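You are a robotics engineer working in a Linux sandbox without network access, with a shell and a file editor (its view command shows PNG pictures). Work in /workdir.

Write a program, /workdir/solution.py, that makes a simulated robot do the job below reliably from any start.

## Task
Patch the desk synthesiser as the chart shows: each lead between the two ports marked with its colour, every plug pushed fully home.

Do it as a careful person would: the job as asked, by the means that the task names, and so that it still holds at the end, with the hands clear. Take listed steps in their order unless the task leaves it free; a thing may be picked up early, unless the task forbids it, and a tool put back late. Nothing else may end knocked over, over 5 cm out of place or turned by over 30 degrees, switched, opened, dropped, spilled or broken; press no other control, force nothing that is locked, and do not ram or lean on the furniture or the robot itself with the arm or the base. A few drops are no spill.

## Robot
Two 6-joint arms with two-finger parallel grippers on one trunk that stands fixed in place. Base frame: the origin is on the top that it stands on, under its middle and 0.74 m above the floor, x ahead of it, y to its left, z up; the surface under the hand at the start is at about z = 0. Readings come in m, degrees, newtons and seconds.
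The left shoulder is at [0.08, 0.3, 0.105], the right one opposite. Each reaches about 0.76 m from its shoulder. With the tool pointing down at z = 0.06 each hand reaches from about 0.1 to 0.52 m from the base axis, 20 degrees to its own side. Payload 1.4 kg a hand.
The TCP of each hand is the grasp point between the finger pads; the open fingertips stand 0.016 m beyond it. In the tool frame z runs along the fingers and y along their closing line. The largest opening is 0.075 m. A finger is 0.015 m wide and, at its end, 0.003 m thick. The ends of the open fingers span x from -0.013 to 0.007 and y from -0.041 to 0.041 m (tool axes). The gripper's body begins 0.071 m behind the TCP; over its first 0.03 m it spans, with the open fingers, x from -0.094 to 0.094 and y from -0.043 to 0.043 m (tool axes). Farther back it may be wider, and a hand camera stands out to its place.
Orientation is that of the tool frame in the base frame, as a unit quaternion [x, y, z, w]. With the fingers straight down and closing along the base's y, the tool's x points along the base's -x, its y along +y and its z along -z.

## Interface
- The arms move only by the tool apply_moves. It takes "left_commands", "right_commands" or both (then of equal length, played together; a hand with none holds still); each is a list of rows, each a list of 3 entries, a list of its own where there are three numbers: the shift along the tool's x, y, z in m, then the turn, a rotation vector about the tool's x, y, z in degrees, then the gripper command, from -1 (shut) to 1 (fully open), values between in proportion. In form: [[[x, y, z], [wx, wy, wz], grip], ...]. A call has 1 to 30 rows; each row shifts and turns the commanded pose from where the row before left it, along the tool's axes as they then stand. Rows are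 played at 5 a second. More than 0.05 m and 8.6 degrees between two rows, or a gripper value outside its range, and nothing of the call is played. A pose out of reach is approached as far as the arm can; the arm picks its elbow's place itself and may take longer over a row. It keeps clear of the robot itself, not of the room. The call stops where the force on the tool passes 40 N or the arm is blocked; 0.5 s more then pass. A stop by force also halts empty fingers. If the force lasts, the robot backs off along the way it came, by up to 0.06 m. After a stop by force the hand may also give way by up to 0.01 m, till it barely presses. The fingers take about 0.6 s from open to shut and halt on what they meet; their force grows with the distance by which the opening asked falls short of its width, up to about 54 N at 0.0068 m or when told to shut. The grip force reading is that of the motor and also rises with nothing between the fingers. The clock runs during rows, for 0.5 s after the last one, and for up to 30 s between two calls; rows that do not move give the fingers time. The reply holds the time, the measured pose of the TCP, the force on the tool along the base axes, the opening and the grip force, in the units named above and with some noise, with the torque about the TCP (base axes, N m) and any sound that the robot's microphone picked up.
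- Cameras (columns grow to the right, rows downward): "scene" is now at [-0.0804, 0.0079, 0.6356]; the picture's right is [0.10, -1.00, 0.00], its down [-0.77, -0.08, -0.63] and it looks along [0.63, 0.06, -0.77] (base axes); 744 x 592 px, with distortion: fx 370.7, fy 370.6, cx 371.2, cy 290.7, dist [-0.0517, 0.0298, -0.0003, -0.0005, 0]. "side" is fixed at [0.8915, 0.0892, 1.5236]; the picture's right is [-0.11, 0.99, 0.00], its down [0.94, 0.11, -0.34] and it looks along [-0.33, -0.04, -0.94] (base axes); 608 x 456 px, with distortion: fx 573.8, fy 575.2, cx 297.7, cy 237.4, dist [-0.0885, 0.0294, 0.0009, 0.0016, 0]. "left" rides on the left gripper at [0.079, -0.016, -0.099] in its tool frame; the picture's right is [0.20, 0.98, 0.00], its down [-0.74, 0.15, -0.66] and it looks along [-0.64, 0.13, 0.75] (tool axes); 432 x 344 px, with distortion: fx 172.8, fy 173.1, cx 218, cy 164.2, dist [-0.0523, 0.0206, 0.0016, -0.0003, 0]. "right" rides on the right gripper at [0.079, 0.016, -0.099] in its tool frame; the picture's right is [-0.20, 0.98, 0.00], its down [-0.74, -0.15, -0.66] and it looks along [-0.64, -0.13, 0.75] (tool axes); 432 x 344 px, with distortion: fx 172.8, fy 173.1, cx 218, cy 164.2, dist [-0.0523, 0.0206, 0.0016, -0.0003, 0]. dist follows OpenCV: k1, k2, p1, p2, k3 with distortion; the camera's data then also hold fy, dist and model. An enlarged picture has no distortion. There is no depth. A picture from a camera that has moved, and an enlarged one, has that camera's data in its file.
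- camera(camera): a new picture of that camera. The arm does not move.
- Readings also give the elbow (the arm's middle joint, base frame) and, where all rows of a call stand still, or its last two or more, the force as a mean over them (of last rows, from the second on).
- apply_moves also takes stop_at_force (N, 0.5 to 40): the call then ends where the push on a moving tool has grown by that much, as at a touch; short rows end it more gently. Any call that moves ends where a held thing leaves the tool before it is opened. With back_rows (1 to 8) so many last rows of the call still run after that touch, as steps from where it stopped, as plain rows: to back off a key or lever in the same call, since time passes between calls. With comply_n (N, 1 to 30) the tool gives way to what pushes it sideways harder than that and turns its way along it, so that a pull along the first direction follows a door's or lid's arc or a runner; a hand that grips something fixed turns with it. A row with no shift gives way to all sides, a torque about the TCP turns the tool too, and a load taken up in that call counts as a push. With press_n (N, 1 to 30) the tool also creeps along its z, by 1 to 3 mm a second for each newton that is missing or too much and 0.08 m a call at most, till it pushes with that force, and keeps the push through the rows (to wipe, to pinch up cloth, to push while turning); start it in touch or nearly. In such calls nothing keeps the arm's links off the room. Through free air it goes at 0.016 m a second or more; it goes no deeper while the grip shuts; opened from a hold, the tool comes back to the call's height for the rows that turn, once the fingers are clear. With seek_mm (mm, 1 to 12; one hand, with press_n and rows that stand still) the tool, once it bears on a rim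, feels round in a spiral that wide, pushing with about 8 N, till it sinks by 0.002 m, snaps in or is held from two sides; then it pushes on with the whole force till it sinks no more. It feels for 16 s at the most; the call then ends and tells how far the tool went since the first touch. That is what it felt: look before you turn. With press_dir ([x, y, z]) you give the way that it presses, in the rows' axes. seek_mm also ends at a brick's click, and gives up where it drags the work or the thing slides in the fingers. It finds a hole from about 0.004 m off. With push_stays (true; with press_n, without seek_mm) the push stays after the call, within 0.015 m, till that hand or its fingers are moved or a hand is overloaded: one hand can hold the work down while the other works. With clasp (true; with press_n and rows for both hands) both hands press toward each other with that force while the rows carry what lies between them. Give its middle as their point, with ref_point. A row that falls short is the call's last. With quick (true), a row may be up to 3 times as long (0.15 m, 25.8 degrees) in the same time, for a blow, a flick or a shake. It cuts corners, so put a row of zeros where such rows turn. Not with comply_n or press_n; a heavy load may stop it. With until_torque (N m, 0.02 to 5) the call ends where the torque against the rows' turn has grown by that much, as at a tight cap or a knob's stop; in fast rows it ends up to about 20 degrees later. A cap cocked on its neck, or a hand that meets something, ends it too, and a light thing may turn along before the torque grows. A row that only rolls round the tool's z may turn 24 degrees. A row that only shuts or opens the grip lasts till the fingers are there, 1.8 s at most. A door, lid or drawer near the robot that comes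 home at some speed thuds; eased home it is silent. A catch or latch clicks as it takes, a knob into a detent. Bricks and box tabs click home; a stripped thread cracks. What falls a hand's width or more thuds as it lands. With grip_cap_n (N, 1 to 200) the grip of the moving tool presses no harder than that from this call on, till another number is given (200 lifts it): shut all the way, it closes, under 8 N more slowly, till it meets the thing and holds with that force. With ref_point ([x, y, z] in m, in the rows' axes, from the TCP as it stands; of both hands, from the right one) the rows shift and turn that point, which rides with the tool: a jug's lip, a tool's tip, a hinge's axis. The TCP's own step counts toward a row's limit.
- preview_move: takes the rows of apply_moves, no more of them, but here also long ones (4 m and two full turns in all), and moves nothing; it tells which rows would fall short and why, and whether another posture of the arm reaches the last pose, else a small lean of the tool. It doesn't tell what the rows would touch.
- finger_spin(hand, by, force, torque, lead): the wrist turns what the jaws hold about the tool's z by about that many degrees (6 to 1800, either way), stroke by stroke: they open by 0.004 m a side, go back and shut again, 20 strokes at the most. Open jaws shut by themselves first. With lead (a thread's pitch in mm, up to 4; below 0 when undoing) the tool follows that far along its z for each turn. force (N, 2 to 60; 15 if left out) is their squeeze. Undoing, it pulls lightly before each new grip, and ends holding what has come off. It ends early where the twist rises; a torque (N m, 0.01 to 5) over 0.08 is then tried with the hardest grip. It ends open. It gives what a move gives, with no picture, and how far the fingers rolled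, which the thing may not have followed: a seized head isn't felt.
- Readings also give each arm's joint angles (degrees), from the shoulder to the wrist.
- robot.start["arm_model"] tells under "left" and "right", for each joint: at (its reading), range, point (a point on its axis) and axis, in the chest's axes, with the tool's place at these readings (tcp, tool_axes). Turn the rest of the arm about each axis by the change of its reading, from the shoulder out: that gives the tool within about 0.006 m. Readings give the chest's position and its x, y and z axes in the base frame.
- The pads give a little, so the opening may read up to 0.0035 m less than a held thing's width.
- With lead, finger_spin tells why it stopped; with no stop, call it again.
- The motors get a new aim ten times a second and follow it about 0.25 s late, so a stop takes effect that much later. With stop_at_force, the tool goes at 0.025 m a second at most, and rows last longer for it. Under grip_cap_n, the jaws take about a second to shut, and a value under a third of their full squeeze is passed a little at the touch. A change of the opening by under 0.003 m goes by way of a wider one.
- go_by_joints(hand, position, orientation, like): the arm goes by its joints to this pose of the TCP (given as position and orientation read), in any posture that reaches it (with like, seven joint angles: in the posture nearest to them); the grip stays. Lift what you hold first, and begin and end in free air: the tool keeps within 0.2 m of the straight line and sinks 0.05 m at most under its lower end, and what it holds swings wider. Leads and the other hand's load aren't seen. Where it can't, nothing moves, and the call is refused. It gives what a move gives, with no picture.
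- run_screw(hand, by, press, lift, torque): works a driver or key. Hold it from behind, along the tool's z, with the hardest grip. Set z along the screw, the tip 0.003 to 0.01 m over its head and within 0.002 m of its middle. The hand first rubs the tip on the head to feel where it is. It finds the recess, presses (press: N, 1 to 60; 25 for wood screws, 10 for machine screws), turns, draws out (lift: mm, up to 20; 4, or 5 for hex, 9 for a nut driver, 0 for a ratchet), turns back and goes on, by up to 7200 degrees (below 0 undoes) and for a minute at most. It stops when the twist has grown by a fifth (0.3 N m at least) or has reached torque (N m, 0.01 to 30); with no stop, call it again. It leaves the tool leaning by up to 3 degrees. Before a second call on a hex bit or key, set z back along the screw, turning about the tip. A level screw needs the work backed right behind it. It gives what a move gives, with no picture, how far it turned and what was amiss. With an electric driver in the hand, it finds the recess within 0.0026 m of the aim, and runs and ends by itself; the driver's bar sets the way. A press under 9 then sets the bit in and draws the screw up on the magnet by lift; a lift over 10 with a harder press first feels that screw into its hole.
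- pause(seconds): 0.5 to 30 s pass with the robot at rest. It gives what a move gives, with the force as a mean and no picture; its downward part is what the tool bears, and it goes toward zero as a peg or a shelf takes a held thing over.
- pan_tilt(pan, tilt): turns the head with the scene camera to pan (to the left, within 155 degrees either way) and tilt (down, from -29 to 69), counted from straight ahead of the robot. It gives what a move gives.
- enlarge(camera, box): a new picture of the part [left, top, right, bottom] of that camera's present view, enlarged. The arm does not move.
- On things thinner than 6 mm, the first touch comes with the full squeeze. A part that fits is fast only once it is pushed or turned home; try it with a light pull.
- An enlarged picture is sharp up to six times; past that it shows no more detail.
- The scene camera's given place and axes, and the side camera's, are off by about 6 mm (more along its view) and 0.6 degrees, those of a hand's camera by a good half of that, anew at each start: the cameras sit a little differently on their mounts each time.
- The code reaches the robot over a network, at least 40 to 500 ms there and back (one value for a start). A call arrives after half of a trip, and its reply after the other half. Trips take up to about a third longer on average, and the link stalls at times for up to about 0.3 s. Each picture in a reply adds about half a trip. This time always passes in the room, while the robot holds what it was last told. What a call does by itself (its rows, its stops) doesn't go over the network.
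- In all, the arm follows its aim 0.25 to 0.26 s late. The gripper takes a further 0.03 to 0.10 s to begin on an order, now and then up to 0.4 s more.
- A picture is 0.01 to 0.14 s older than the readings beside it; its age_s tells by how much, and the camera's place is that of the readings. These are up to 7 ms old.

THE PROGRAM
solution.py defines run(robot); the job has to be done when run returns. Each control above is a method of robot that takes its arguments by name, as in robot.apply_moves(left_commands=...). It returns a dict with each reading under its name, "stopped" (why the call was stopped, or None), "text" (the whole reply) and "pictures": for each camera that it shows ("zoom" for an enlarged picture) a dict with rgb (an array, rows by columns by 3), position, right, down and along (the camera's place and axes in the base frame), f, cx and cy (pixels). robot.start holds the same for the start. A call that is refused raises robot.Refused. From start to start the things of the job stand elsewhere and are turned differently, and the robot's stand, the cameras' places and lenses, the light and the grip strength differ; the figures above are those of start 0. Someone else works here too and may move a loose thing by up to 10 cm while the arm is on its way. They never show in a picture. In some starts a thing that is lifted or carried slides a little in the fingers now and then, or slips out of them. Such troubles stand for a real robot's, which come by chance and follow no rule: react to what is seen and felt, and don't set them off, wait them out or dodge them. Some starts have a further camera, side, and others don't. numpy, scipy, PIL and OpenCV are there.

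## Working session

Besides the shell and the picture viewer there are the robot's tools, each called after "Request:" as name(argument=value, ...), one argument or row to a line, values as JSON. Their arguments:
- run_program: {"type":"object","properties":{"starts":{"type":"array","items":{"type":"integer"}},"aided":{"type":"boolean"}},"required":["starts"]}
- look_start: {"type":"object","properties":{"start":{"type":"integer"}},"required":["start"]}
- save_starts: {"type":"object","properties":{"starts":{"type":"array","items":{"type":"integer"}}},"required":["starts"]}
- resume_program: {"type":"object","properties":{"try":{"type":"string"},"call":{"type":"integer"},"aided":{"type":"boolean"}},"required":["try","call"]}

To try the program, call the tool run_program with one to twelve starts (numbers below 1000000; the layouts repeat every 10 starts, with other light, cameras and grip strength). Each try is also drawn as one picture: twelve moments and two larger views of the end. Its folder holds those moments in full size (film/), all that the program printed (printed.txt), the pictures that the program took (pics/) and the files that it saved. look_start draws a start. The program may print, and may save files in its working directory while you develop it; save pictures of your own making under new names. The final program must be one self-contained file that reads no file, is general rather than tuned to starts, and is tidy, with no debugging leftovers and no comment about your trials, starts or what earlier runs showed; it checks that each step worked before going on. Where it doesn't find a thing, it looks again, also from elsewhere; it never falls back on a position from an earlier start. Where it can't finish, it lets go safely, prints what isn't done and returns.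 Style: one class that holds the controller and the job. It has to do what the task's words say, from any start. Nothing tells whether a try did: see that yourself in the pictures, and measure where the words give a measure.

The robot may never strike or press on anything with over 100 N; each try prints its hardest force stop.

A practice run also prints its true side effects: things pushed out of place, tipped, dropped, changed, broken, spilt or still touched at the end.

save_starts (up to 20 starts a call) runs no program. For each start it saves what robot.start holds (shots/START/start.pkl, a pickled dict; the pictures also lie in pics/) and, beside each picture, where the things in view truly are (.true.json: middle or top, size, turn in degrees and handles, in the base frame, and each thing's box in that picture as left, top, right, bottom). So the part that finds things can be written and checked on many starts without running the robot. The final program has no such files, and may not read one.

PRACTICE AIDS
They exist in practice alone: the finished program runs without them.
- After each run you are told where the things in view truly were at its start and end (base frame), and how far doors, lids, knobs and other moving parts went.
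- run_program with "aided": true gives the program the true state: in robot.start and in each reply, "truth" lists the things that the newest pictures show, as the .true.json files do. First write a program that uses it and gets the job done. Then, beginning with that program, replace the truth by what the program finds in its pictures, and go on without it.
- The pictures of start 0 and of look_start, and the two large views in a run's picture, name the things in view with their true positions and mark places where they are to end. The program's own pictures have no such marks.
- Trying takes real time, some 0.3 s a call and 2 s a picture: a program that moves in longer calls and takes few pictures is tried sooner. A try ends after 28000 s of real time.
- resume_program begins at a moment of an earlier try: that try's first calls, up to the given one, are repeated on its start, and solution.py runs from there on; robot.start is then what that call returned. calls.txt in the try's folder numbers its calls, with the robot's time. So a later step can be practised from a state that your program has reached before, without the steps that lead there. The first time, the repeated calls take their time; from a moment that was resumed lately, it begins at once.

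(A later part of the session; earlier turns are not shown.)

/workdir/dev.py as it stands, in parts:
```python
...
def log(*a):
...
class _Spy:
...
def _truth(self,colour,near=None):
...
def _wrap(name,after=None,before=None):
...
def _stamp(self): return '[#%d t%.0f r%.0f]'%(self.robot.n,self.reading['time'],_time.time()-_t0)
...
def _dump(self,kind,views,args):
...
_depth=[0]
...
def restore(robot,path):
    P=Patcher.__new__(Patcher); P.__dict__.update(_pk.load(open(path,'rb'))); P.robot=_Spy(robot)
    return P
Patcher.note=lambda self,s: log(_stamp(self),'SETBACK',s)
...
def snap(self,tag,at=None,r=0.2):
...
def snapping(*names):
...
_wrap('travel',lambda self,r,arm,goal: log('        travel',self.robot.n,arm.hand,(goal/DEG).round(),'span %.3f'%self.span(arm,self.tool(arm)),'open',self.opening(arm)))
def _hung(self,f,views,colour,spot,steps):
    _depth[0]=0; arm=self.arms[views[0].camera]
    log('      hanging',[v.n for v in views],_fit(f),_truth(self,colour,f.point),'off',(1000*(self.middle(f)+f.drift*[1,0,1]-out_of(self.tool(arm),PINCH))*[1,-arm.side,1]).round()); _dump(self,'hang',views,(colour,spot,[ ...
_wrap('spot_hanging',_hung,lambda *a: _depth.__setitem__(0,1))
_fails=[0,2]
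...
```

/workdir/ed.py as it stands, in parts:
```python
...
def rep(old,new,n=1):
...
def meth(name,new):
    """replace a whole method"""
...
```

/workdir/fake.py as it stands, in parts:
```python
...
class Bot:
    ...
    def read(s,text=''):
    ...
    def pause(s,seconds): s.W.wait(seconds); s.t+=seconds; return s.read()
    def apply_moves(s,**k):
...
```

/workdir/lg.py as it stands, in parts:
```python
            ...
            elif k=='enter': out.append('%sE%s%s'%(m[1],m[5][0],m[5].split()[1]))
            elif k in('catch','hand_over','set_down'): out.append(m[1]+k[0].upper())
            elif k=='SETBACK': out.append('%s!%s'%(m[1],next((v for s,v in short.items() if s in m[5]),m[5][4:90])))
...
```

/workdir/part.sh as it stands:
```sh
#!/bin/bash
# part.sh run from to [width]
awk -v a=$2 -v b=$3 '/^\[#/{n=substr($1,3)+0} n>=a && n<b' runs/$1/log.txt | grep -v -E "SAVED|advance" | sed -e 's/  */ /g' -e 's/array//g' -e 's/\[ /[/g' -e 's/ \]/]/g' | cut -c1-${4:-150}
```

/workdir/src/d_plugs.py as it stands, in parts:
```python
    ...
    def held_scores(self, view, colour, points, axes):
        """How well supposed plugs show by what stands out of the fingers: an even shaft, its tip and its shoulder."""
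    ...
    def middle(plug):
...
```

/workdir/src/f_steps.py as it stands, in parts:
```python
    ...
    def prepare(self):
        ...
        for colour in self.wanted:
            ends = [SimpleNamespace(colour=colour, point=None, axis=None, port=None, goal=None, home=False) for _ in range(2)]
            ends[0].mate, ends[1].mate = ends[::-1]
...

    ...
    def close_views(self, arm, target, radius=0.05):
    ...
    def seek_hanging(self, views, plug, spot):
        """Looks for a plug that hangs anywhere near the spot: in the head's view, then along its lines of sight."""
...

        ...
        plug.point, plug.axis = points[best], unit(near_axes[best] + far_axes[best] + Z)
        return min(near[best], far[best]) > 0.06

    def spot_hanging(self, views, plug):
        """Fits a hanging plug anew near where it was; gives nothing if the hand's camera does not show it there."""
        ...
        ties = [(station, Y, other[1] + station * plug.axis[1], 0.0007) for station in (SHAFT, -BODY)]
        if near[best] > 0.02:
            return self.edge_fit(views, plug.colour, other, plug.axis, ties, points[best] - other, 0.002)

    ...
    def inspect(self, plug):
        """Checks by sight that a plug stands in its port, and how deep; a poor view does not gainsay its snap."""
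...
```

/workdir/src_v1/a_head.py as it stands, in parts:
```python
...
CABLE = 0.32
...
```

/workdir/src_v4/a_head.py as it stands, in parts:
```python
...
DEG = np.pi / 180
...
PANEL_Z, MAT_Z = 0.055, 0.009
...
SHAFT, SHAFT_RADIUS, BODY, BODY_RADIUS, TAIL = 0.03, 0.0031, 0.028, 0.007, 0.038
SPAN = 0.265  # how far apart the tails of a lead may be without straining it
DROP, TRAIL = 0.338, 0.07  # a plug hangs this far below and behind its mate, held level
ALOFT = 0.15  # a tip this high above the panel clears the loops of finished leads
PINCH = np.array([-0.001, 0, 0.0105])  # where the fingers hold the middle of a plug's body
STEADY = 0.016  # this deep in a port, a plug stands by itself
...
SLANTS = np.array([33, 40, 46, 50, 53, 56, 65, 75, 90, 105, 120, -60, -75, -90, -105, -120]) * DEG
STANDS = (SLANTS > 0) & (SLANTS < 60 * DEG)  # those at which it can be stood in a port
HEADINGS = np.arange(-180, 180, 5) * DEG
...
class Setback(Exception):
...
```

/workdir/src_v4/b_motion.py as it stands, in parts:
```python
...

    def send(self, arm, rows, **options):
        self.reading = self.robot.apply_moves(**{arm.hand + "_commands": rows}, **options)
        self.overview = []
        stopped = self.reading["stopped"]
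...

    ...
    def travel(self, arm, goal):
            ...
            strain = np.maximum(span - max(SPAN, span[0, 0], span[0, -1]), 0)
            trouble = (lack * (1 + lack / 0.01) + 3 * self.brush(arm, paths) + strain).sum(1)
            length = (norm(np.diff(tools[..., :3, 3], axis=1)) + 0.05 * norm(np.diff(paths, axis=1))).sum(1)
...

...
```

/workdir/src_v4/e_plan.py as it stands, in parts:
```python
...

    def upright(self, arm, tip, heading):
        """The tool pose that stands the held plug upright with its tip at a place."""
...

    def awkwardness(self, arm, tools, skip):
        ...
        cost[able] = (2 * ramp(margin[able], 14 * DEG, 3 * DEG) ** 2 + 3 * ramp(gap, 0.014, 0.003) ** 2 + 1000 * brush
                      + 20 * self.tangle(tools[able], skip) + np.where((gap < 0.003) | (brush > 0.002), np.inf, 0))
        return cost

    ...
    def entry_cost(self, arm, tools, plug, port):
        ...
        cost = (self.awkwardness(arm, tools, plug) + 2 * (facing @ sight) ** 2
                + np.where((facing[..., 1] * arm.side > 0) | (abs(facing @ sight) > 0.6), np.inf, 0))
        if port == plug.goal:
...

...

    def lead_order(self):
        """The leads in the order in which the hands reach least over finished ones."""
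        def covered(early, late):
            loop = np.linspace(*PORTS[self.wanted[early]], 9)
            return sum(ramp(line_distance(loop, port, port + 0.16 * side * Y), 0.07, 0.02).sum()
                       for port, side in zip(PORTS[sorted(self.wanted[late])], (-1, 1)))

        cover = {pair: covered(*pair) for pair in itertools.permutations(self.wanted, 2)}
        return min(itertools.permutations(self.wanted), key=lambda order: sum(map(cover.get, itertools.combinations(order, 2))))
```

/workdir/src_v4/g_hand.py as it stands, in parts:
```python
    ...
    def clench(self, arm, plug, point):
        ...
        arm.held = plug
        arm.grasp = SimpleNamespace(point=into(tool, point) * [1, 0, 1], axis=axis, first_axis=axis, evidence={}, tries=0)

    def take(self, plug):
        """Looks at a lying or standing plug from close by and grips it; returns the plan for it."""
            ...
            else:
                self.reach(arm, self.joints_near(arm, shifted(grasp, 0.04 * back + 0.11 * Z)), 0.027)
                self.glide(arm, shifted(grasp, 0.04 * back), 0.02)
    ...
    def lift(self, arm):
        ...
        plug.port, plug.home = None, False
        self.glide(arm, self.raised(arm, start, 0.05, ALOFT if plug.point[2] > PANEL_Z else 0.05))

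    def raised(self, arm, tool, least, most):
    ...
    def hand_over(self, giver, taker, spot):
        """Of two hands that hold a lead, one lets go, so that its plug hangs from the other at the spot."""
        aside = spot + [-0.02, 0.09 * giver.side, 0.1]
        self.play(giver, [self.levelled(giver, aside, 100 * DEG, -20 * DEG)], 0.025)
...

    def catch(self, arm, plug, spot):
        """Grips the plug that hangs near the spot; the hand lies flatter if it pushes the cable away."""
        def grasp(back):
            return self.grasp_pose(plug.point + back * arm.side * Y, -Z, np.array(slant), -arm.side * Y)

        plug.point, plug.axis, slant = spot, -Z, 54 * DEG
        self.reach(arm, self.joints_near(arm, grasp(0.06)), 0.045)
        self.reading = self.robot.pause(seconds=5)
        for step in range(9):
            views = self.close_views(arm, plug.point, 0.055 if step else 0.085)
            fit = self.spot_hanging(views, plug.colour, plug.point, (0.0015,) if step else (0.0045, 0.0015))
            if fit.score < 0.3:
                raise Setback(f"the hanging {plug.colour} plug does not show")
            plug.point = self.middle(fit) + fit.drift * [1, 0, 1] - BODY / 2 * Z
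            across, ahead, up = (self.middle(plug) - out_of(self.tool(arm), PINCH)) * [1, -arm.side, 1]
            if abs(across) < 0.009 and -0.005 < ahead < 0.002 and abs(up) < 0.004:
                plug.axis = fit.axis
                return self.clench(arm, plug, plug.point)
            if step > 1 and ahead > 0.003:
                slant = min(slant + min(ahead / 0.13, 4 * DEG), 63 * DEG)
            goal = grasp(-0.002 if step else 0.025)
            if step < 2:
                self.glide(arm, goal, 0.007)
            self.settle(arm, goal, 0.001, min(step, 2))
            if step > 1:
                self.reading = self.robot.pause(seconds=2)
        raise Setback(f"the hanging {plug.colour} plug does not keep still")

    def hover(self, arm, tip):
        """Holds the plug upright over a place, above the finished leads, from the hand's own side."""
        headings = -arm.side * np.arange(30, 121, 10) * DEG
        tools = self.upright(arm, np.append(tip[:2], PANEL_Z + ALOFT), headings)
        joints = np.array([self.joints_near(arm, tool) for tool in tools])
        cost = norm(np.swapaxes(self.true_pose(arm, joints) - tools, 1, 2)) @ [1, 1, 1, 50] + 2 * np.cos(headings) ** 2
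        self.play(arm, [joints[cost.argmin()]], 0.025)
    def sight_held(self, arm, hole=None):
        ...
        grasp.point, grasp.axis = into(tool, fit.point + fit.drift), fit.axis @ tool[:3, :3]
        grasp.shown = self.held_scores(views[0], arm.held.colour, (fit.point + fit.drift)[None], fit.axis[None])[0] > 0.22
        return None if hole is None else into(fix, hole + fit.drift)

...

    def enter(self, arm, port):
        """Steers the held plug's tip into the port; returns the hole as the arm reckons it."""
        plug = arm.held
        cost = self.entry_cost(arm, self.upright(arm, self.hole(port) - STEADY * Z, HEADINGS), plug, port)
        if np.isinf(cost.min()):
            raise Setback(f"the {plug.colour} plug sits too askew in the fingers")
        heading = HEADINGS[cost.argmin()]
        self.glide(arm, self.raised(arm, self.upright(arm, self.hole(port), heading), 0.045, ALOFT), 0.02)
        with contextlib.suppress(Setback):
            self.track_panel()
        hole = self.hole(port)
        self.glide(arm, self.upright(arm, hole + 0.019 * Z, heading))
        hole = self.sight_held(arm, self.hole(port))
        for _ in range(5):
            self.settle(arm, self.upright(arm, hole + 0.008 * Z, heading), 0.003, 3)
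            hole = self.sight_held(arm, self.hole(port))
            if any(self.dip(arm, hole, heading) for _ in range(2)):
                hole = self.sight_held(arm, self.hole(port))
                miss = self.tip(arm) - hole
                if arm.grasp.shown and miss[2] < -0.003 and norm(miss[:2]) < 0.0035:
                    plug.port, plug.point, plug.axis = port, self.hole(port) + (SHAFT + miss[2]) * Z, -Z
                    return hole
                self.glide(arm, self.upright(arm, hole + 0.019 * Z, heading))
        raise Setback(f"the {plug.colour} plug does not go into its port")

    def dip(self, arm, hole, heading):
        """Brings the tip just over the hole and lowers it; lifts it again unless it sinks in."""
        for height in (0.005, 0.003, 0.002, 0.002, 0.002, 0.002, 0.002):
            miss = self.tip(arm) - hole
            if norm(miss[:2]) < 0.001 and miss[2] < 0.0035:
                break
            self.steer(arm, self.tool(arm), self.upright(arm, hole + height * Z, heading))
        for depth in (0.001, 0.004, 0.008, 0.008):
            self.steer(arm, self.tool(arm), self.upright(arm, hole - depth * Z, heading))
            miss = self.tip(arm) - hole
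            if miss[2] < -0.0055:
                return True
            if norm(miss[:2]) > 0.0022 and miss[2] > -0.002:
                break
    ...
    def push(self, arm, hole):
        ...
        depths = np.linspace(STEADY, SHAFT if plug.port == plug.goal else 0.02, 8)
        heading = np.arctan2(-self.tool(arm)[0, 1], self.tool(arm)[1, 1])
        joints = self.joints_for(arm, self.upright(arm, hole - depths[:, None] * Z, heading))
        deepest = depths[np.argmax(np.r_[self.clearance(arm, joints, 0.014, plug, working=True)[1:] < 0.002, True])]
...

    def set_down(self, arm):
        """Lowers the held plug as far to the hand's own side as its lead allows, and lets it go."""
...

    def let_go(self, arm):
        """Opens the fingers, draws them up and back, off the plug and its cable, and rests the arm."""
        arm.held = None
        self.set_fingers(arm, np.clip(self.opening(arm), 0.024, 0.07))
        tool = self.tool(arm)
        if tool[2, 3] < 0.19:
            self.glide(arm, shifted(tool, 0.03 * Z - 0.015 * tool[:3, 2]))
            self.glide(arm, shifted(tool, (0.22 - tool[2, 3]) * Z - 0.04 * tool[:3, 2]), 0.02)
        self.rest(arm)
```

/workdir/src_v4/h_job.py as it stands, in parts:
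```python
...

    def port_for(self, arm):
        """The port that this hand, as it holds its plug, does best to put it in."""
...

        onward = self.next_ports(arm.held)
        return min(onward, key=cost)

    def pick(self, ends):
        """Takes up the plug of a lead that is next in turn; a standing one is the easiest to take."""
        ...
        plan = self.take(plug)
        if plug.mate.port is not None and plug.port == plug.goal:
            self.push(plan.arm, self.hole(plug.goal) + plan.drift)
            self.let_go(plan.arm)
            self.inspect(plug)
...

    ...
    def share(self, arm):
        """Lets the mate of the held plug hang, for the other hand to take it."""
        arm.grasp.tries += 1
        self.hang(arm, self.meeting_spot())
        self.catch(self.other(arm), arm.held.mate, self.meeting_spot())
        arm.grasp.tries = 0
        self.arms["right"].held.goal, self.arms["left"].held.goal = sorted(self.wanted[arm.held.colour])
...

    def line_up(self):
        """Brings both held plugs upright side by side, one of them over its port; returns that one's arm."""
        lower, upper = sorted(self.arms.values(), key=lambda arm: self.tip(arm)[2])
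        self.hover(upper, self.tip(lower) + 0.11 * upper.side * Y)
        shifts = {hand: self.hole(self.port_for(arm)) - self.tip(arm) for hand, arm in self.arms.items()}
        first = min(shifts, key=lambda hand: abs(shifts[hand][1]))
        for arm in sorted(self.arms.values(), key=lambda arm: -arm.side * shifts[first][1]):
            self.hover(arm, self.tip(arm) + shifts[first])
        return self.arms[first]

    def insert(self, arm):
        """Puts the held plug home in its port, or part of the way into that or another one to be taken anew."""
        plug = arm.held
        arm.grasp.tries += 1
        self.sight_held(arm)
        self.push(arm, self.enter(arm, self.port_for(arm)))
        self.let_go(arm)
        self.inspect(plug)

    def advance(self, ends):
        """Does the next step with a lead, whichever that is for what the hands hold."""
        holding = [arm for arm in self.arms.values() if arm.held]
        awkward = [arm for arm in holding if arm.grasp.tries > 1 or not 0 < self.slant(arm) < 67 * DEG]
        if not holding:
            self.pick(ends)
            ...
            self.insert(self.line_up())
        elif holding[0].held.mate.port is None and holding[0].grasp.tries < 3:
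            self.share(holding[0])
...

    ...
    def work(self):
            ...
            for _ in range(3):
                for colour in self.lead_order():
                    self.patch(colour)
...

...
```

```bash
cd /workdir; ./part.sh 028_start0 275 305 | grep -E "bear|push" ; ./part.sh 028_start0 347 362 | grep -E "bear|steer|fing"; ./part.sh 028_start3 380 396 | grep -E "bear|fing";  ./part.sh 028_start9 686 703 | grep -E "bear|fing"; ./part.sh 028_start9 996 1087 | grep -E "bear|fing|take|plan"
```

```text
[#292 t528 r883] push right [0.4555 -0.036 0.0547]
 bear 293 1 tip [455.6 -37. -11.1] F [3.0, 0.2, 2.2]
 bear 294 2 tip [455. -36.4 -12.3] F [3.7, -0.4, 3.7]
 bear 295 3.5 tip [454.4 -36.1 -14.4] F [1.2, -0.1, 2.8]
 bear 296 5 tip [455.2 -37.5 -18.4] F [0.3, -0.3, 3.9]
 bear 297 0 tip [455.7 -36.6 -17.2] F [1.8, 1.1, 0.0]
 steer 353 [5.3 -1. -12.5] moved [4.3 -1.1 -14.] lag [-0.3 0.6 0.4 -0.7 0.3 -0.3] F [-0.9, 0.6, 2.4]
 steer 354 [5.4 0.5 -3.9] moved [3. -1.1 -7.9] lag [-0.4 0.5 -0.1 -0.9 0.4 -0.1] F [-2.5, -2.7, -0.9]
 steer 355 [2.4 1.6 3.9] moved [2.6 1.9 2.6] lag [-0.3 0.4 -0.2 -0.7 0.2 -0.] F [-2.9, -1.5, -1.9]
 fingers 356 (0,) 0.0131 53.8
 bear 357 -3 tip [458.1 -37.8 -13.3] F [-1.9, -3.1, -4.0]
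 bear 358 -5 tip [459.3 -38.8 -10.2] F [-1.3, -1.4, -5.7]
 bear 359 -7 tip [474.7 -27.7 16.3] F [0.0, 0.1, -3.1]
 fingers 390 (0,) 0.0127 51.9
 bear 391 -3 tip [455.6 -40.4 -13.4] F [-1.8, -2.3, -5.0]
 bear 392 -5 tip [456.6 -41.2 -10.7] F [-0.5, -0.5, -4.3]
 bear 393 -7 tip [480. -26. 31.9] F [-0.9, -0.4, -1.7]
 fingers 696 (0,) 0.0127 52.2
 bear 697 -3 tip [413. 70.6 -14.] F [-3.9, -5.3, -5.9]
 bear 698 -5 tip [414.5 69.7 -11.4] F [-1.0, -1.7, -6.1]
 bear 699 -7 tip [415. 70.1 -3.1] F [-1.3, -1.6, -4.6]
 bear 700 -9 tip [438.8 95. 52.1] F [-2.9, -3.8, -3.4]
 bear 1012 -1.5 tip [513.1 17.1 16.8] F [-5.4, -1.7, -2.0]
 bear 1020 -1.5 tip [512.1 17.3 14.2] F [5.1, 1.3, 1.2]
 bear 1046 1 tip [509. 12. -5.9] F [-5.9, -1.7, -1.1]
 bear 1047 2 tip [509.3 11.5 -7.8] F [-0.9, 0.3, 1.4]
 bear 1048 3.5 tip [509.2 12. -11.] F [-1.6, -0.2, 2.0]
 bear 1049 5 tip [509.1 11.3 -15.8] F [0.8, 0.4, 4.2]
 bear 1050 7 tip [508.8 11. -20.2] F [-0.3, 0.3, 6.6]
 bear 1051 9 tip [509.1 10.8 -22.8] F [2.8, 2.0, 9.7]
 bear 1052 0 tip [507.9 13.8 -19.] F [-2.7, 0.4, 0.5]
 fingers 1053 (np.float64(0.024),) 0.0237 0.1
 plan yellow@[0.5096 0.0115 0.065] ax [-0. -0. -1.] port 8 goal 8 -> left slant 40 angle -25 cost 3.5
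[#1059 t1607 r3800] take yellow@[0.5096 0.0115 0.065] ax [-0. -0. -1.] port 8
 plan yellow@[0.5096 0.0115 0.065] ax [-0. -0. -1.] port 8 goal 8 -> left slant 40 angle -25 cost 3.5
 plan yellow@[0.5096 0.0115 0.065] ax [-0. -0. -1.] port 8 goal 8 -> left slant 40 angle -25 cost 3.5
 fingers 1067 (0,) 0.0128 52.9
 bear 1068 1 tip [508.7 9.9 -21.1] F [-0.4, 0.0, 3.9]
 bear 1069 2 tip [507.8 8.9 -21.6] F [-2.8, 3.0, 0.7]
 bear 1070 3.5 tip [508.7 10.4 -21.7] F [-0.1, -0.5, 4.4]
 bear 1071 5 tip [509.5 12.6 -22.3] F [0.5, 0.5, 5.2]
 bear 1072 7 tip [507.8 10. -23.] F [-0.5, 0.6, 7.4]
 bear 1073 9 tip [507.4 10.4 -24.2] F [-3.1, 2.8, 7.9]
 bear 1074 11 tip [507.3 13.8 -33.7] F [-3.1, 2.4, 8.0]
 bear 1075 0 tip [508.8 9.8 -30.5] F [2.8, -2.1, 1.0]
 fingers 1076 (np.float64(0.024),) 0.0234 0.6
 plan orange@[0.3821 0.2182 0.016] ax [0.01 -1. 0.] port None goal None -> left slant 50 angle 0 cost 1.9
 plan orange@[0.3821 0.2182 0.016] ax [0.01 -1. 0.] port None goal None -> left slant 50 angle 0 cost 1.9
 plan orange@[0.4273 0.2182 0.0196] ax [-0.08 -0.99 0.13] port None goal None -> left slant 56 angle -4 cost 4.6
```

```bash
cd /workdir; cat > p1.py <<'E'
from ed import *
rep('return min(near[best], far[best]) > 0.06','return near[best] > 0.08 and far[best] > 0.04')
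rep('if near[best] > 0.02:','if near[best] > 0.025:')
rep('''SPAN = 0.265  # how far apart the tails of a lead may be without straining it
''','''CABLE, SPAN = 0.3, 0.265  # a cable's length, and how far apart its ends may be without straining it
''')
meth('tangle','''
    def tangle(self, tools, skip=None):
        """How deep fingers, gripper and camera would reach into the room that the loops on the panel may take up."""
        points = np.swapaxes(tools[..., :3, :] @ np.array([[0, 0, 0.01, 1], [0, 0, -0.09, 1], [0.085, 0, -0.106, 1]]).T, -1, -2)
        depth = 0
        for plug in self.plugs[::2]:
            if None not in (plug.port, plug.mate.port) and not (skip and plug.colour == skip.colour):
                detour = sum(norm(points - end.point - TAIL * Z) for end in (plug, plug.mate))
                depth = depth + np.maximum(CABLE + 0.06 - detour, 0) @ [0.15, 0.1, 0.25]
        return depth
''')
rep('+ 20 * self.tangle(tools[able], skip)','+ 8 * self.tangle(tools[able], skip)')
rep('''trouble = (lack * (1 + lack / 0.01) + 3 * self.brush(arm, paths) + strain).sum(1)''',
    '''trouble = (lack * (1 + lack / 0.01) + 3 * self.brush(arm, paths) + strain + self.tangle(tools)).sum(1)''')
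rep('''        self.reading = self.robot.apply_moves(**{arm.hand + "_commands": rows}, **options)
''','''        self.reading = self.robot.apply_moves(**{arm.hand + "_commands": rows})
''')
rep('def send(self, arm, rows, **options):','def send(self, arm, rows):')
rep('(abs(facing @ sight) > 0.6)','(abs(facing @ sight) > 0.78)')
meth('next_ports','''
    def heading_costs(self, arm, port):
        """For each heading, the cost of putting the held plug into the port; failed tries count against it."""
        cost = self.entry_cost(arm, self.upright(arm, self.hole(port) - STEADY * Z, HEADINGS), arm.held, port)
        return cost + sum(2 + 2 * ramp(abs(HEADINGS - heading), 25 * DEG, 0) for tried, heading in arm.grasp.entries if tried == port)

    def onward(self, arm, plug, port):
        """The cost for this arm of taking the plug anew in a port and bringing it to its own one."""
        cost = (self.entry_options(arm, plug, port) + self.entry_options(arm, plug, plug.goal)).min()
        return cost + 3 * norm(PORTS[port] - PORTS[plug.goal]) + (1 if arm.held is plug else 3)

    def port_for(self, arm):
        """The held plug's own port, or a free one where it is to be taken anew if this grip does not suit."""
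        plug = arm.held
        taken = {each.port for each in self.plugs} | {plug.goal, plug.mate.goal}
        anchors = PORTS[list({plug.mate.goal, plug.mate.port} - {None})]
        costs = {port: min(self.onward(each, plug, port) for each in self.arms.values())
                 for port in range(len(PORTS)) if port not in taken and norm(PORTS[port] - anchors).max() < SPAN}
        return min([plug.goal, *costs], key=lambda port: self.heading_costs(arm, port).min() + costs.get(port, 0))
''')
s=open('src/h_job.py').read(); i=s.index('    def port_for'); j=s.index('    def pick'); open('src/h_job.py','w').write(s[:i]+s[j:])
meth('lead_order','''
    def lead_order(self):
        """Leads between near ports first: their loops fall beyond the other ports. Left before right."""
        def rank(colour):
            first, second = PORTS[self.wanted[colour]]
            return norm(first - second) - 0.01 * (first + second)[1]

        return sorted(self.wanted, key=rank)
''')
rep('''        arm.grasp = SimpleNamespace(point=into(tool, point) * [1, 0, 1], axis=axis, first_axis=axis, evidence={}, tries=0)
''','''        arm.grasp = SimpleNamespace(point=into(tool, point) * [1, 0, 1], axis=axis, first_axis=axis,
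                                    evidence={}, offers=0, entries=[])
''')
rep('0.04 * back + 0.11 * Z','0.04 * back + 0.135 * Z')
rep('''        self.glide(arm, self.raised(arm, start, 0.05, ALOFT if plug.point[2] > PANEL_Z else 0.05))
''','''        self.glide(arm, self.raised(arm, start, 0.05, self.headroom(plug) if plug.point[2] > PANEL_Z else 0.05))

    @staticmethod
    def headroom(plug):
        """How high a plug is carried over the panel: lower, if its cable could pull at the synthesiser."""
        return ALOFT if plug.mate.port is None else 0.1
''')
rep('''aside = spot + [-0.02, 0.09 * giver.side, 0.1]''','''aside = spot + [-0.02, 0.19 * giver.side, 0.16]''')
meth('catch','''
    def catch(self, arm, plug, spot):
        """Grips the plug that hangs near the spot; the hand lies flatter if it pushes the cable away."""
        def grasp(back):
            return self.grasp_pose(self.middle(plug) + [0, back * arm.side, -BODY / 2], -Z, np.array(lean), -arm.side * Y)

        lean = 58 * DEG
        for shift in ([0, 0, 0.03], [-0.04, 0, 0.06], [0.04, 0, 0.04], [-0.02, 0, 0.1]):
            plug.point, plug.axis = spot, -Z
            self.reach(arm, self.joints_near(arm, shifted(grasp(0.13), shift)), 0.07)
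            self.reading = self.robot.pause(seconds=4)
            if self.seek_hanging(self.close_views(arm, spot + 0.02 * Z, 0.13), plug, spot):
                break
        else:
            raise Setback(f"the hanging {plug.colour} plug does not show")
        arm.grip = 0.2
        self.glide(arm, grasp(0.045), 0.015)
        for step in range(9):
            fit = self.spot_hanging(self.close_views(arm, plug.point, 0.055), plug)
            if fit:
                plug.point, plug.axis = fit.point + fit.drift * [1, 0, 1], fit.axis
                across, ahead, up = (self.middle(plug) - out_of(self.tool(arm), PINCH)) * [1, -arm.side, 1]
                if abs(across) < 0.011 and -0.005 < ahead < 0.0015 + 0.0003 * step and abs(up) < 0.004:
                    return self.clench(arm, plug, plug.point)
                if ahead > 0.025:
                    lean = 58 * DEG + np.clip(-arm.side * plug.axis[1], -0.1, 0.4)
                    self.glide(arm, grasp(0.002), 0.007)
                elif ahead > 0.001:
                    lean += min(DEG + ahead / 0.13, 4 * DEG)
                self.settle(arm, grasp(-0.002), 0.001, 2)
            self.reading = self.robot.pause(seconds=0.5 + 0.5 * step)
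        self.glide(arm, grasp(0.1))
        raise Setback(f"the hanging {plug.colour} plug does not keep still")
''')
rep('''        grasp.shown = self.held_scores(views[0], arm.held.colour, (fit.point + fit.drift)[None], fit.axis[None])[0] > 0.22
''','''        grasp.shown = any(self.held_scores(view, arm.held.colour, (fit.point + drift)[None], fit.axis[None])[0] > least
                          for view, drift, least in zip(views, (fit.drift, 0), (0.22, 0.4)))
''')
meth('enter','''
    def enter(self, arm, port):
        """Steers the held plug's tip into the port; returns the hole as the arm reckons it."""
        plug, cost = arm.held, self.heading_costs(arm, port)
        heading = HEADINGS[cost.argmin()]
        arm.grasp.entries.append((port, heading))
        if np.isinf(cost.min()):
            raise Setback(f"the {plug.colour} plug sits too askew in the fingers")
        height = max(self.headroom(plug), min(self.tip(arm)[2] - PANEL_Z, ALOFT))
        self.glide(arm, self.raised(arm, self.upright(arm, self.hole(port), heading), 0.045, height), 0.02)
        with contextlib.suppress(Setback):
            self.track_panel()
        self.glide(arm, self.upright(arm, self.hole(port) + 0.019 * Z, heading))
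        hole = self.sight_held(arm, self.hole(port))
        for attempt in range(4):
            if attempt == 2 or plug.pushes > 1:
                self.stir(arm, hole, heading)
                plug.pushes = 0
            if self.settle(arm, self.upright(arm, hole + 0.008 * Z, heading), 0.003, 3) > 0.012:
                raise Setback(f"the {plug.colour} plug is held back from its port")
            hole = self.sight_held(arm, self.hole(port))
            if any(self.dip(arm, hole, heading) for _ in range(2)):
                hole = self.sight_held(arm, self.hole(port))
                miss = self.tip(arm) - hole
                if arm.grasp.shown and miss[2] < -0.003 and norm(miss[:2]) < 0.0035:
                    plug.port, plug.point, plug.axis = port, self.hole(port) + (SHAFT + miss[2]) * Z, -Z
                    return hole
                self.glide(arm, self.upright(arm, hole + 0.019 * Z, heading))
        raise Setback(f"the {plug.colour} plug does not go into its port")

    def stir(self, arm, hole, heading):
        """Sweeps the tip round the hole in widening circles, to push away a cable that lies there."""
        self.settle(arm, self.upright(arm, hole + 0.002 * Z, heading), 0.002, 3)
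        angles = np.linspace(0, 6 * np.pi, 37)
        tips = hole + turn(Z, angles)[..., 0] * np.minimum(0.002 * angles, 0.026)[:, None]
        self.play(arm, self.joints_for(arm, self.upright(arm, tips + 0.002 * Z, heading)), 0.006)
        self.glide(arm, self.upright(arm, hole + 0.012 * Z, heading))
''')
rep('''        heading = np.arctan2(-self.tool(arm)[0, 1], self.tool(arm)[1, 1])
''','''        heading = self.heading(arm)
''')
rep('''    def upright(self, arm, tip, heading):''','''    def heading(self, arm):
        return np.arctan2(-self.tool(arm)[0, 1], self.tool(arm)[1, 1])

    def upright(self, arm, tip, heading):''')
rep('''    def set_down(self, arm):''','''    def regrip(self, arm, hole):
        """Takes the plug anew as it stands, at a slant that suits its own port; says whether this hand has one."""
        plug = arm.held
        point = hole + (plug.point[2] - PANEL_Z) * Z
        tools = self.grasp_pose(point, -Z, SLANTS, turn(Z, self.heading(arm)) @ X)
        cost = self.awkwardness(arm, tools, plug)
        if plug.port == plug.goal:
            cost += self.awkwardness(arm, shifted(tools, hole - point), plug) + 1.5 * abs(SLANTS - 40 * DEG)
        elif self.onward(arm, plug, plug.port) < self.onward(self.other(arm), plug, plug.port):
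            cost += self.entry_options(arm, plug, plug.goal)
        else:
            return False
        if np.isinf(cost[STANDS].min()):
            return False
        grasp = tools[STANDS][cost[STANDS].argmin()]
        arm.held = None
        self.set_fingers(arm, 0.022)
        self.glide(arm, grasp)
        self.settle(arm, grasp, 0.0015, 3)
        self.clench(arm, plug, point)
        return True

    def set_down(self, arm):''')
meth('let_go','''
    def let_go(self, arm):
        """Opens the fingers, draws them up and back, off the plug and its cable, and rests the arm."""
        arm.held = None
        self.set_fingers(arm, np.clip(self.opening(arm), 0.024, 0.07))
        if self.tool(arm)[2, 3] < 0.19:
            self.withdraw(arm)
        self.rest(arm)

    def withdraw(self, arm):
        tool = self.tool(arm)
        for height in np.linspace(0.03, 0.27 - tool[2, 3], 6):
            self.glide(arm, shifted(tool, height * Z - 0.015 * tool[:3, 2]), 0.02)
''')
rep('''        if plug.mate.port is not None and plug.port == plug.goal:
            self.push(plan.arm, self.hole(plug.goal) + plan.drift)
''','''        plug.pushes += plug.port == plug.goal
        if plug.mate.port is not None and plug.port == plug.goal and plug.pushes < 2:
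            self.push(plan.arm, self.hole(plug.goal) + plan.drift)
''')
rep('goal=None, home=False) for','goal=None, home=False, pushes=0)\n                    for')
rep('''        arm.grasp.tries += 1
        self.hang''','''        arm.grasp.offers += 1
        self.hang''')
rep('arm.grasp.tries = 0','arm.grasp.offers = 0')
rep('holding[0].grasp.tries < 3','holding[0].grasp.offers < 3')
rep('arm.grasp.tries > 1 or','len(arm.grasp.entries) > 2 or')
meth('line_up','''
    def line_up(self):
        """Brings both held plugs upright side by side, the one that has to go farthest over its port; returns its arm."""
        lower, upper = sorted(self.arms.values(), key=lambda arm: self.tip(arm)[2])
        self.hover(upper, self.tip(lower) + 0.12 * upper.side * Y)
        first = min(self.arms.values(), key=lambda arm: arm.side * PORTS[arm.held.goal, 1])
        shift = self.hole(self.port_for(first)) - self.tip(first)
        for arm in sorted(self.arms.values(), key=lambda arm: -arm.side * shift[1]):
            self.hover(arm, self.tip(arm) + shift)
        return first
''')
meth('insert','''
    def insert(self, arm):
        """Puts the held plug home, or else part of the way into a port for this or the other hand to take it anew."""
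        plug = arm.held
        self.sight_held(arm)
        hole = self.enter(arm, self.port_for(arm))
        self.push(arm, hole)
        if not plug.home and self.regrip(arm, hole):
            if plug.port != plug.goal:
                return self.lift(arm)
            self.push(arm, hole)
        self.let_go(arm)
        self.inspect(plug)
''')
E
python3 p1.py; cat >> dev.py <<'E'
_wrap('glide',lambda self,r,arm,*a: log('        glide',self.robot.n,arm.hand[0],'z %.0f'%(1000*self.tool(arm)[2,3]),'lag',((self.solve(arm,arm.command)-self.solve(arm,self.read_pose(arm)))/DEG).round(1),'F',self.reading[arm.hand+'_ft_force'],'held' if arm.held else 'free'))
_wrap('seek_hanging',lambda self,r,views,plug,spot: (log('      seek',[v.n for v in views],r,(1000*(plug.point-spot)).round(),plug.axis.round(2),_truth(self,plug.colour,plug.point)),_dump(self,'seek',views,(plug.colour,spot,[SimpleNamespace(point=plug.point,axis=plug.axis)]))))
for _n in ('regrip','stir','lift','withdraw'):
    _wrap(_n,before=lambda self,*a,_n=_n,**k: log(_stamp(self),_n,a[0].hand))
def upgrade(P):
    for p in P.plugs: p.__dict__.setdefault('pushes',0)
    for a in P.arms.values():
        if hasattr(a,'grasp'): a.grasp.__dict__.setdefault('entries',[]); a.grasp.__dict__.setdefault('offers',0)
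    return P
E
python3 - <<'E'
s=open('/workdir/dev.py').read()
s=s.replace('''def _hung(self,f,views,colour,spot,steps):
    _depth[0]=0; arm=self.arms[views[0].camera]
''','''def _hung(self,f,views,plug):
    _depth[0]=0; arm=self.arms[views[0].camera]; colour,spot=plug.colour,plug.point
    if not f: log('      hanging',[v.n for v in views],None); return
''').replace("P.robot=_Spy(robot)\n    return P","P.robot=_Spy(robot)\n    return upgrade(P)")
open('/workdir/dev.py','w').write(s)
E
cat > x5.py <<'E'
def run(robot):
  try:
    P=restore(robot,'/workdir/runs/028_start0/state_239.pkl'); _fails[1]=3
    spot=P.meeting_spot()
    ho=Patcher.hand_over; pl=Patcher.play
    def play(s,*a,**k): pl(s,*a,**k); snap(s,'h',spot+[-0.03,0,0.1],0.24)
    Patcher.play=play
    ends=[p for p in P.plugs if p.colour=='white']
    P.advance(ends); Patcher.play=pl
    snapping('catch','enter','let_go','regrip','lift','line_up')
    P.patch('white')
  except Exception: log(_tb.format_exc())
E
./mk.sh x5.py; cat h12.py
```

```text
built
from off import *
import sys
for run in sys.argv[1:]:
    P=state(f'runs/{run}/state_prep.pkl'); plug=P.plugs[0]
    print(run,P.synth[:3,3])
    for arm in P.arms.values():
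        for port in range(15):
            row=[]
            for s in (10,15,20,25,30,35,40,48,56,62):
                hs=-arm.side*HEADINGS[HEADINGS>0]
                tools=P.grasp_pose(P.hole(port)+(SHAFT-STEADY)*Z,-Z,np.array([[s*DEG]]),P.approaches(-Z,hs))
                plug.goal=port
                c=P.entry_cost(arm,tools,plug,port)[0]
                row.append('%3.1f@%3d'%(c.min(),abs(hs[c.argmin()]/DEG)) if np.isfinite(c.min()) else '   -   ')
            print(arm.hand[0],'%2d'%port,' '.join(row))
```

Request:
resume_program(
  try="028_start0",
  call=239,
  aided=true,
)

```text
start 0: the program ran to its end; ended at 760 s after 224 calls; force stops 0; side effects: none; picture: runs/031_start0/film.png
truly, at the start (base frame, m): green synthesiser lead middle [0.339, -0.416, 0.003]; green patch plug middle [0.451, -0.425, 0.007], turned 63.0 degrees; green patch plug middle [0.435, -0.47, 0.007], turned -102.0 degrees; red synthesiser lead middle [0.518, -0.301, 0.012]; red patch plug middle [0.494, -0.192, 0.016], turned 136.0 degrees; red patch plug middle [0.542, -0.192, 0.016], turned 34.0 degrees; yellow synthesiser lead middle [0.398, -0.301, 0.012]; yellow patch plug middle [0.374, -0.192, 0.016], turned 134.0 degrees; yellow patch plug middle [0.422, -0.192, 0.016], turned 49.0 degrees; blue synthesiser lead middle [0.518, 0.341, 0.012]; blue patch plug middle [0.542, 0.232, 0.016], turned -33.0 degrees; blue patch plug middle [0.494, 0.232, 0.016], turned -132.0 degrees; white synthesiser lead middle [0.208, 0.456, 0.003]; white patch plug middle [0.283, 0.539, 0.007], turned 102.0 degrees; white patch plug middle [0.311, 0.5, 0.007], turned -30.0 degrees; orange synthesiser lead middle [0.398, 0.341, 0.012]
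truly, at the end (base frame, m): green synthesiser lead middle [0.339, -0.416, 0.003]; green patch plug middle [0.451, -0.425, 0.007], turned 63.0 degrees; green patch plug middle [0.435, -0.47, 0.007], turned -102.0 degrees; red synthesiser lead middle [0.518, -0.301, 0.012]; red patch plug middle [0.494, -0.192, 0.016], turned 136.0 degrees; red patch plug middle [0.542, -0.192, 0.016], turned 34.0 degrees; yellow synthesiser lead middle [0.398, -0.301, 0.012]; yellow patch plug middle [0.374, -0.192, 0.016], turned 134.0 degrees; yellow patch plug middle [0.422, -0.192, 0.016], turned 49.0 degrees; blue synthesiser lead middle [0.418, 0.09, 0.086]; blue patch plug middle [0.451, 0.136, 0.059], turned -66.0 degrees; blue patch plug middle [0.451, 0.078, 0.059], turned -49.0 degrees; white synthesiser lead middle [0.443, 0.08, 0.147]; white patch plug middle [0.451, 0.02, 0.059], turned -55.0 degrees; white patch plug middle [0.499, 0.136, 0.059], turned 164.0 degrees; orange synthesiser lead middle [0.398, 0.341, 0.012]
```

```bash
cd /workdir; sed -i "s/elif k in('catch','hand_over','set_down'): out.append(m\[1\]+k\[0\].upper())/elif k in('catch','hand_over','set_down','regrip'): out.append(m[1]+k[0].upper())\n            elif k=='stir': out.append(m[1]+k)/" lg.py; python3 lg.py 031; ./part.sh 031_start0 0 300 130 | grep -E "seek|hanging|held .*slant|dip|glide" | sed -e 's/c \[[^]]*\]//' | cut -c1-120; ls runs/031_start0/snaps | wc -l; python3 sn.py 5 360x286 031:-20
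```

```text
start0 t 746 r 698 
  white 0H 9C 26H 31C 75Er4 109R 128Er7 189El14
 glide 9 l z 277 lag [0.3 -0. -1. 1. -0.3 0.5] F [1.9, -2.0, -0.8] free
 seek [12, 13] True [-21. 25. 5.] [0. 0. -1.] [([0.378, 0.032, 0.256], 5)]
 glide 14 l z 273 lag [0. 0.9 -1.6 1.4 0.2 0.3] F [0.3, 0.9, -0.3] free
 hanging [15, 16]  ax [-0.08 -0.04 -1.] tilt 5 dr [0.4 0. 0.5] sc 0.62 0.70 [([0.377, 0.034, 0.257], 5)] of
 glide 17 l z 270 lag [0.1 0.8 -1.3 0.7 0.4 -0.] F [-5.9, 0.8, -4.4] free
 hanging [21, 22]  ax [-0.09 -0.03 -1.] tilt 5 dr [0.5 -0.3 0.1] sc 0.31 0.69 [([0.376, 0.033, 0.257], 6)]
 held [3.6 0.9 3.1] slant 70.6 skew 0.8 True q [-22. 11. 58. 78. -56. 47.]
 glide 31 l z 280 lag [0.4 -0.3 -1.2 1.3 -0.5 0.2] F [-0.4, -1.3, -1.9] free
 seek [35, 36] True [-26. 33. 2.] [-0.14 -0. -0.99] [([0.374, 0.045, 0.256], 5)]
 glide 37 l z 273 lag [0.1 0.9 -0.8 1.1 0.2 0.5] F [2.4, 1.7, 3.9] free
 hanging [38, 39]  ax [-0.06 -0.02 -1.] tilt 4 dr [1. 0.7 2.3] sc 0.54 0.66 [([0.368, 0.032, 0.255], 6)] of
 glide 40 l z 270 lag [0. 0.9 -1.5 1.1 0.6 0.1] F [-3.6, 0.9, -3.6] free
 hanging [44, 45]  ax [-0.04 -0.02 -1.] tilt 2 dr [2. -0.2 1.8] sc 0.22 0.67 [([0.377, 0.035, 0.255], 4)] 
 hanging [49, 50]  ax [-0.07 -0.02 -1.] tilt 4 dr [2.5 -2.2 2.3] sc 0.51 0.69 [([0.374, 0.032, 0.255], 4)]
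 hanging [54, 55]  ax [-0.06 -0. -1.] tilt 3 dr [2.5 1.8 1.7] sc 0.31 0.71 [([0.377, 0.039, 0.256], 4)] of
 hanging [59, 60]  ax [-0.06 -0. -1.] tilt 3 dr [0.9 -2.4 1.4] sc 0.49 0.71 [([0.377, 0.037, 0.256], 4)] o
 hanging [64, 65]  ax [-0.06 -0.01 -1.] tilt 4 dr [0.6 2.7 2.5] sc 0.52 0.71 [([0.376, 0.036, 0.256], 4)] 
 held [-3.4 0.1 11.4] slant 61.8 skew -0.3 True q [-20. 10. 61. 76. -58. 48.]
 held [2.2 0.6 7.2] slant 56.1 skew -0.7 True q [19. 28. 37. 85. 54. -56.]
 glide 76 r z 248 lag [0.3 -1.1 0.1 -0.4 -0.5 0.3] F [7.0, -0.2, 3.6] held
 glide 78 r z 122 lag [0.3 -0.6 0.4 -0.8 -0.5 0.2] F [3.9, 0.2, 0.8] held
 held [0.4 0.1 11.3] slant 58.8 skew -0.8 ('miss', ([0.4, -0.1, 15.6])) True q [20. 22. 76. 49. 50. -48.]
 held [0.7 -0. 11.3] slant 58.9 skew -0.2 ('miss', ([-0.4, 0.6, 7.2])) True q [19. 21. 81. 43. 52. -48.]
 dip False
 dip True
 held [0.4 -0.1 11.3] slant 59.0 skew -0.1 ('miss', ([-0.3, 0.1, -5.7])) True q [19. 21. 85. 38. 52. -48.]
 glide 111 r z 89 lag [0.3 0.3 0.4 -0.6 -0.3 0.] F [-6.7, -2.9, -1.7] free
 glide 121 r z 226 lag [-0.1 -0.9 -0.1 -0.1 -0.2 0.1] F [3.7, 1.6, 0.5] held
 held [-2.2 0.2 5.8] slant 39.6 skew -0.2 True q [33. 30. 30. 79. 23. -29.]
 glide 129 r z 254 lag [0.4 0.3 -0. -0. -0.3 0.3] F [-5.1, -3.4, -4.1] held
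 glide 131 r z 126 lag [0.3 0.7 -0.2 -0.1 -0.1 0.1] F [-4.8, -3.0, -2.4] held
 held [-3.3 -0.1 7.6] slant 40.1 skew -0.2 ('miss', ([2. , -1.5, 23.2])) True q [34. 27. 62. 55. 23. -28.]
 held [-3.2 -0.2 7.8] slant 40.1 skew 0.2 ('miss', ([0.2, 0.3, 8.8])) True q [34. 27. 65. 52. 23. -28.]
 dip False
 dip False
 held [-3.1 0.1 7.7] slant 40.0 skew -0.3 ('miss', ([-0.1, -0.3, 5.5])) True q [34. 27. 65. 52. 22. -28.]
 dip True
 held [-2.7 0.3 8.] slant 39.7 skew -0.8 ('miss', ([0.5, 0.2, -10.7])) True q [34. 28. 68. 49. 23. -29.]
 glide 179 r z 102 lag [-0.1 -1.1 -0.5 -0.1 0.3 -0.2] F [-2.0, -0.4, -3.3] free
 glide 180 r z 139 lag [-0.1 -0.7 -0.5 0.3 0.4 -0.2] F [-4.2, -1.2, -3.4] free
 glide 181 r z 186 lag [-0. 0.8 -0.3 0.3 0.3 -0.2] F [-6.5, -3.5, -2.2] free
 glide 182 r z 218 lag [-0. 1.2 -1.4 1.2 0.4 -0.2] F [-7.9, -5.1, -6.4] free
 glide 183 r z 246 lag [-0. -0.4 0.3 -0.1 0.2 0.3] F [-4.1, -1.4, -4.0] free
 glide 184 r z 277 lag [-0. -1. 0.9 -0.8 0.2 0.2] F [3.9, 3.1, 4.2] free
 held [-3.4 0.2 11.4] slant 61.8 skew 0.3 True q [-3. 17. 54. 86. -61. 61.]
 glide 190 l z 250 lag [0.3 1.2 -1.7 1.3 -0.4 0.5] F [4.3, -0.2, 1.4] held
 glide 192 l z 125 lag [0.2 1. -0.9 1.3 0.1 1.] F [-0.1, -0.3, 1.1] held
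 held [-1.8 -0.3 11.] slant 61.9 skew 0.8 ('miss', ([0.3, -0.8, 23.3])) True q [-3. 26. 71. 60. -62. 60.]
 held [-3.1 -0.1 10.4] slant 61.7 skew 0.5 ('miss', ([0.2, -0.8, 7.4])) True q [-3. 28. 72. 59. -62. 60.]
 dip True
 held [-2.8 -0.1 10.6] slant 61.8 skew 0.5 ('miss', ([0. , -0.1, -6.9])) True q [-3. 28. 75. 55. -62. 60.]
 glide 216 l z 96 lag [0.3 -0.6 -1.1 1.5 -0.4 0.9] F [-0.2, -0.4, -2.3] free
 glide 217 l z 131 lag [0.2 -0.4 -1.3 1.3 -0.4 0.7] F [1.0, -0.9, -1.7] free
 glide 218 l z 164 lag [0.2 -0.1 -1.9 1.7 -0.3 0.9] F [-3.4, -1.4, -3.5] free
 glide 219 l z 208 lag [0.3 1.1 -1.8 1.8 -0.3 1.] F [-0.6, 0.7, -0.4] free
 glide 220 l z 234 lag [0.5 -0.2 -1.3 1. -0.6 0.3] F [-2.9, -0.5, -2.8] free
 glide 221 l z 270 lag [0.4 0.4 -2. 1.9 -0.6 0.7] F [7.5, 1.5, 3.7] free
15
```

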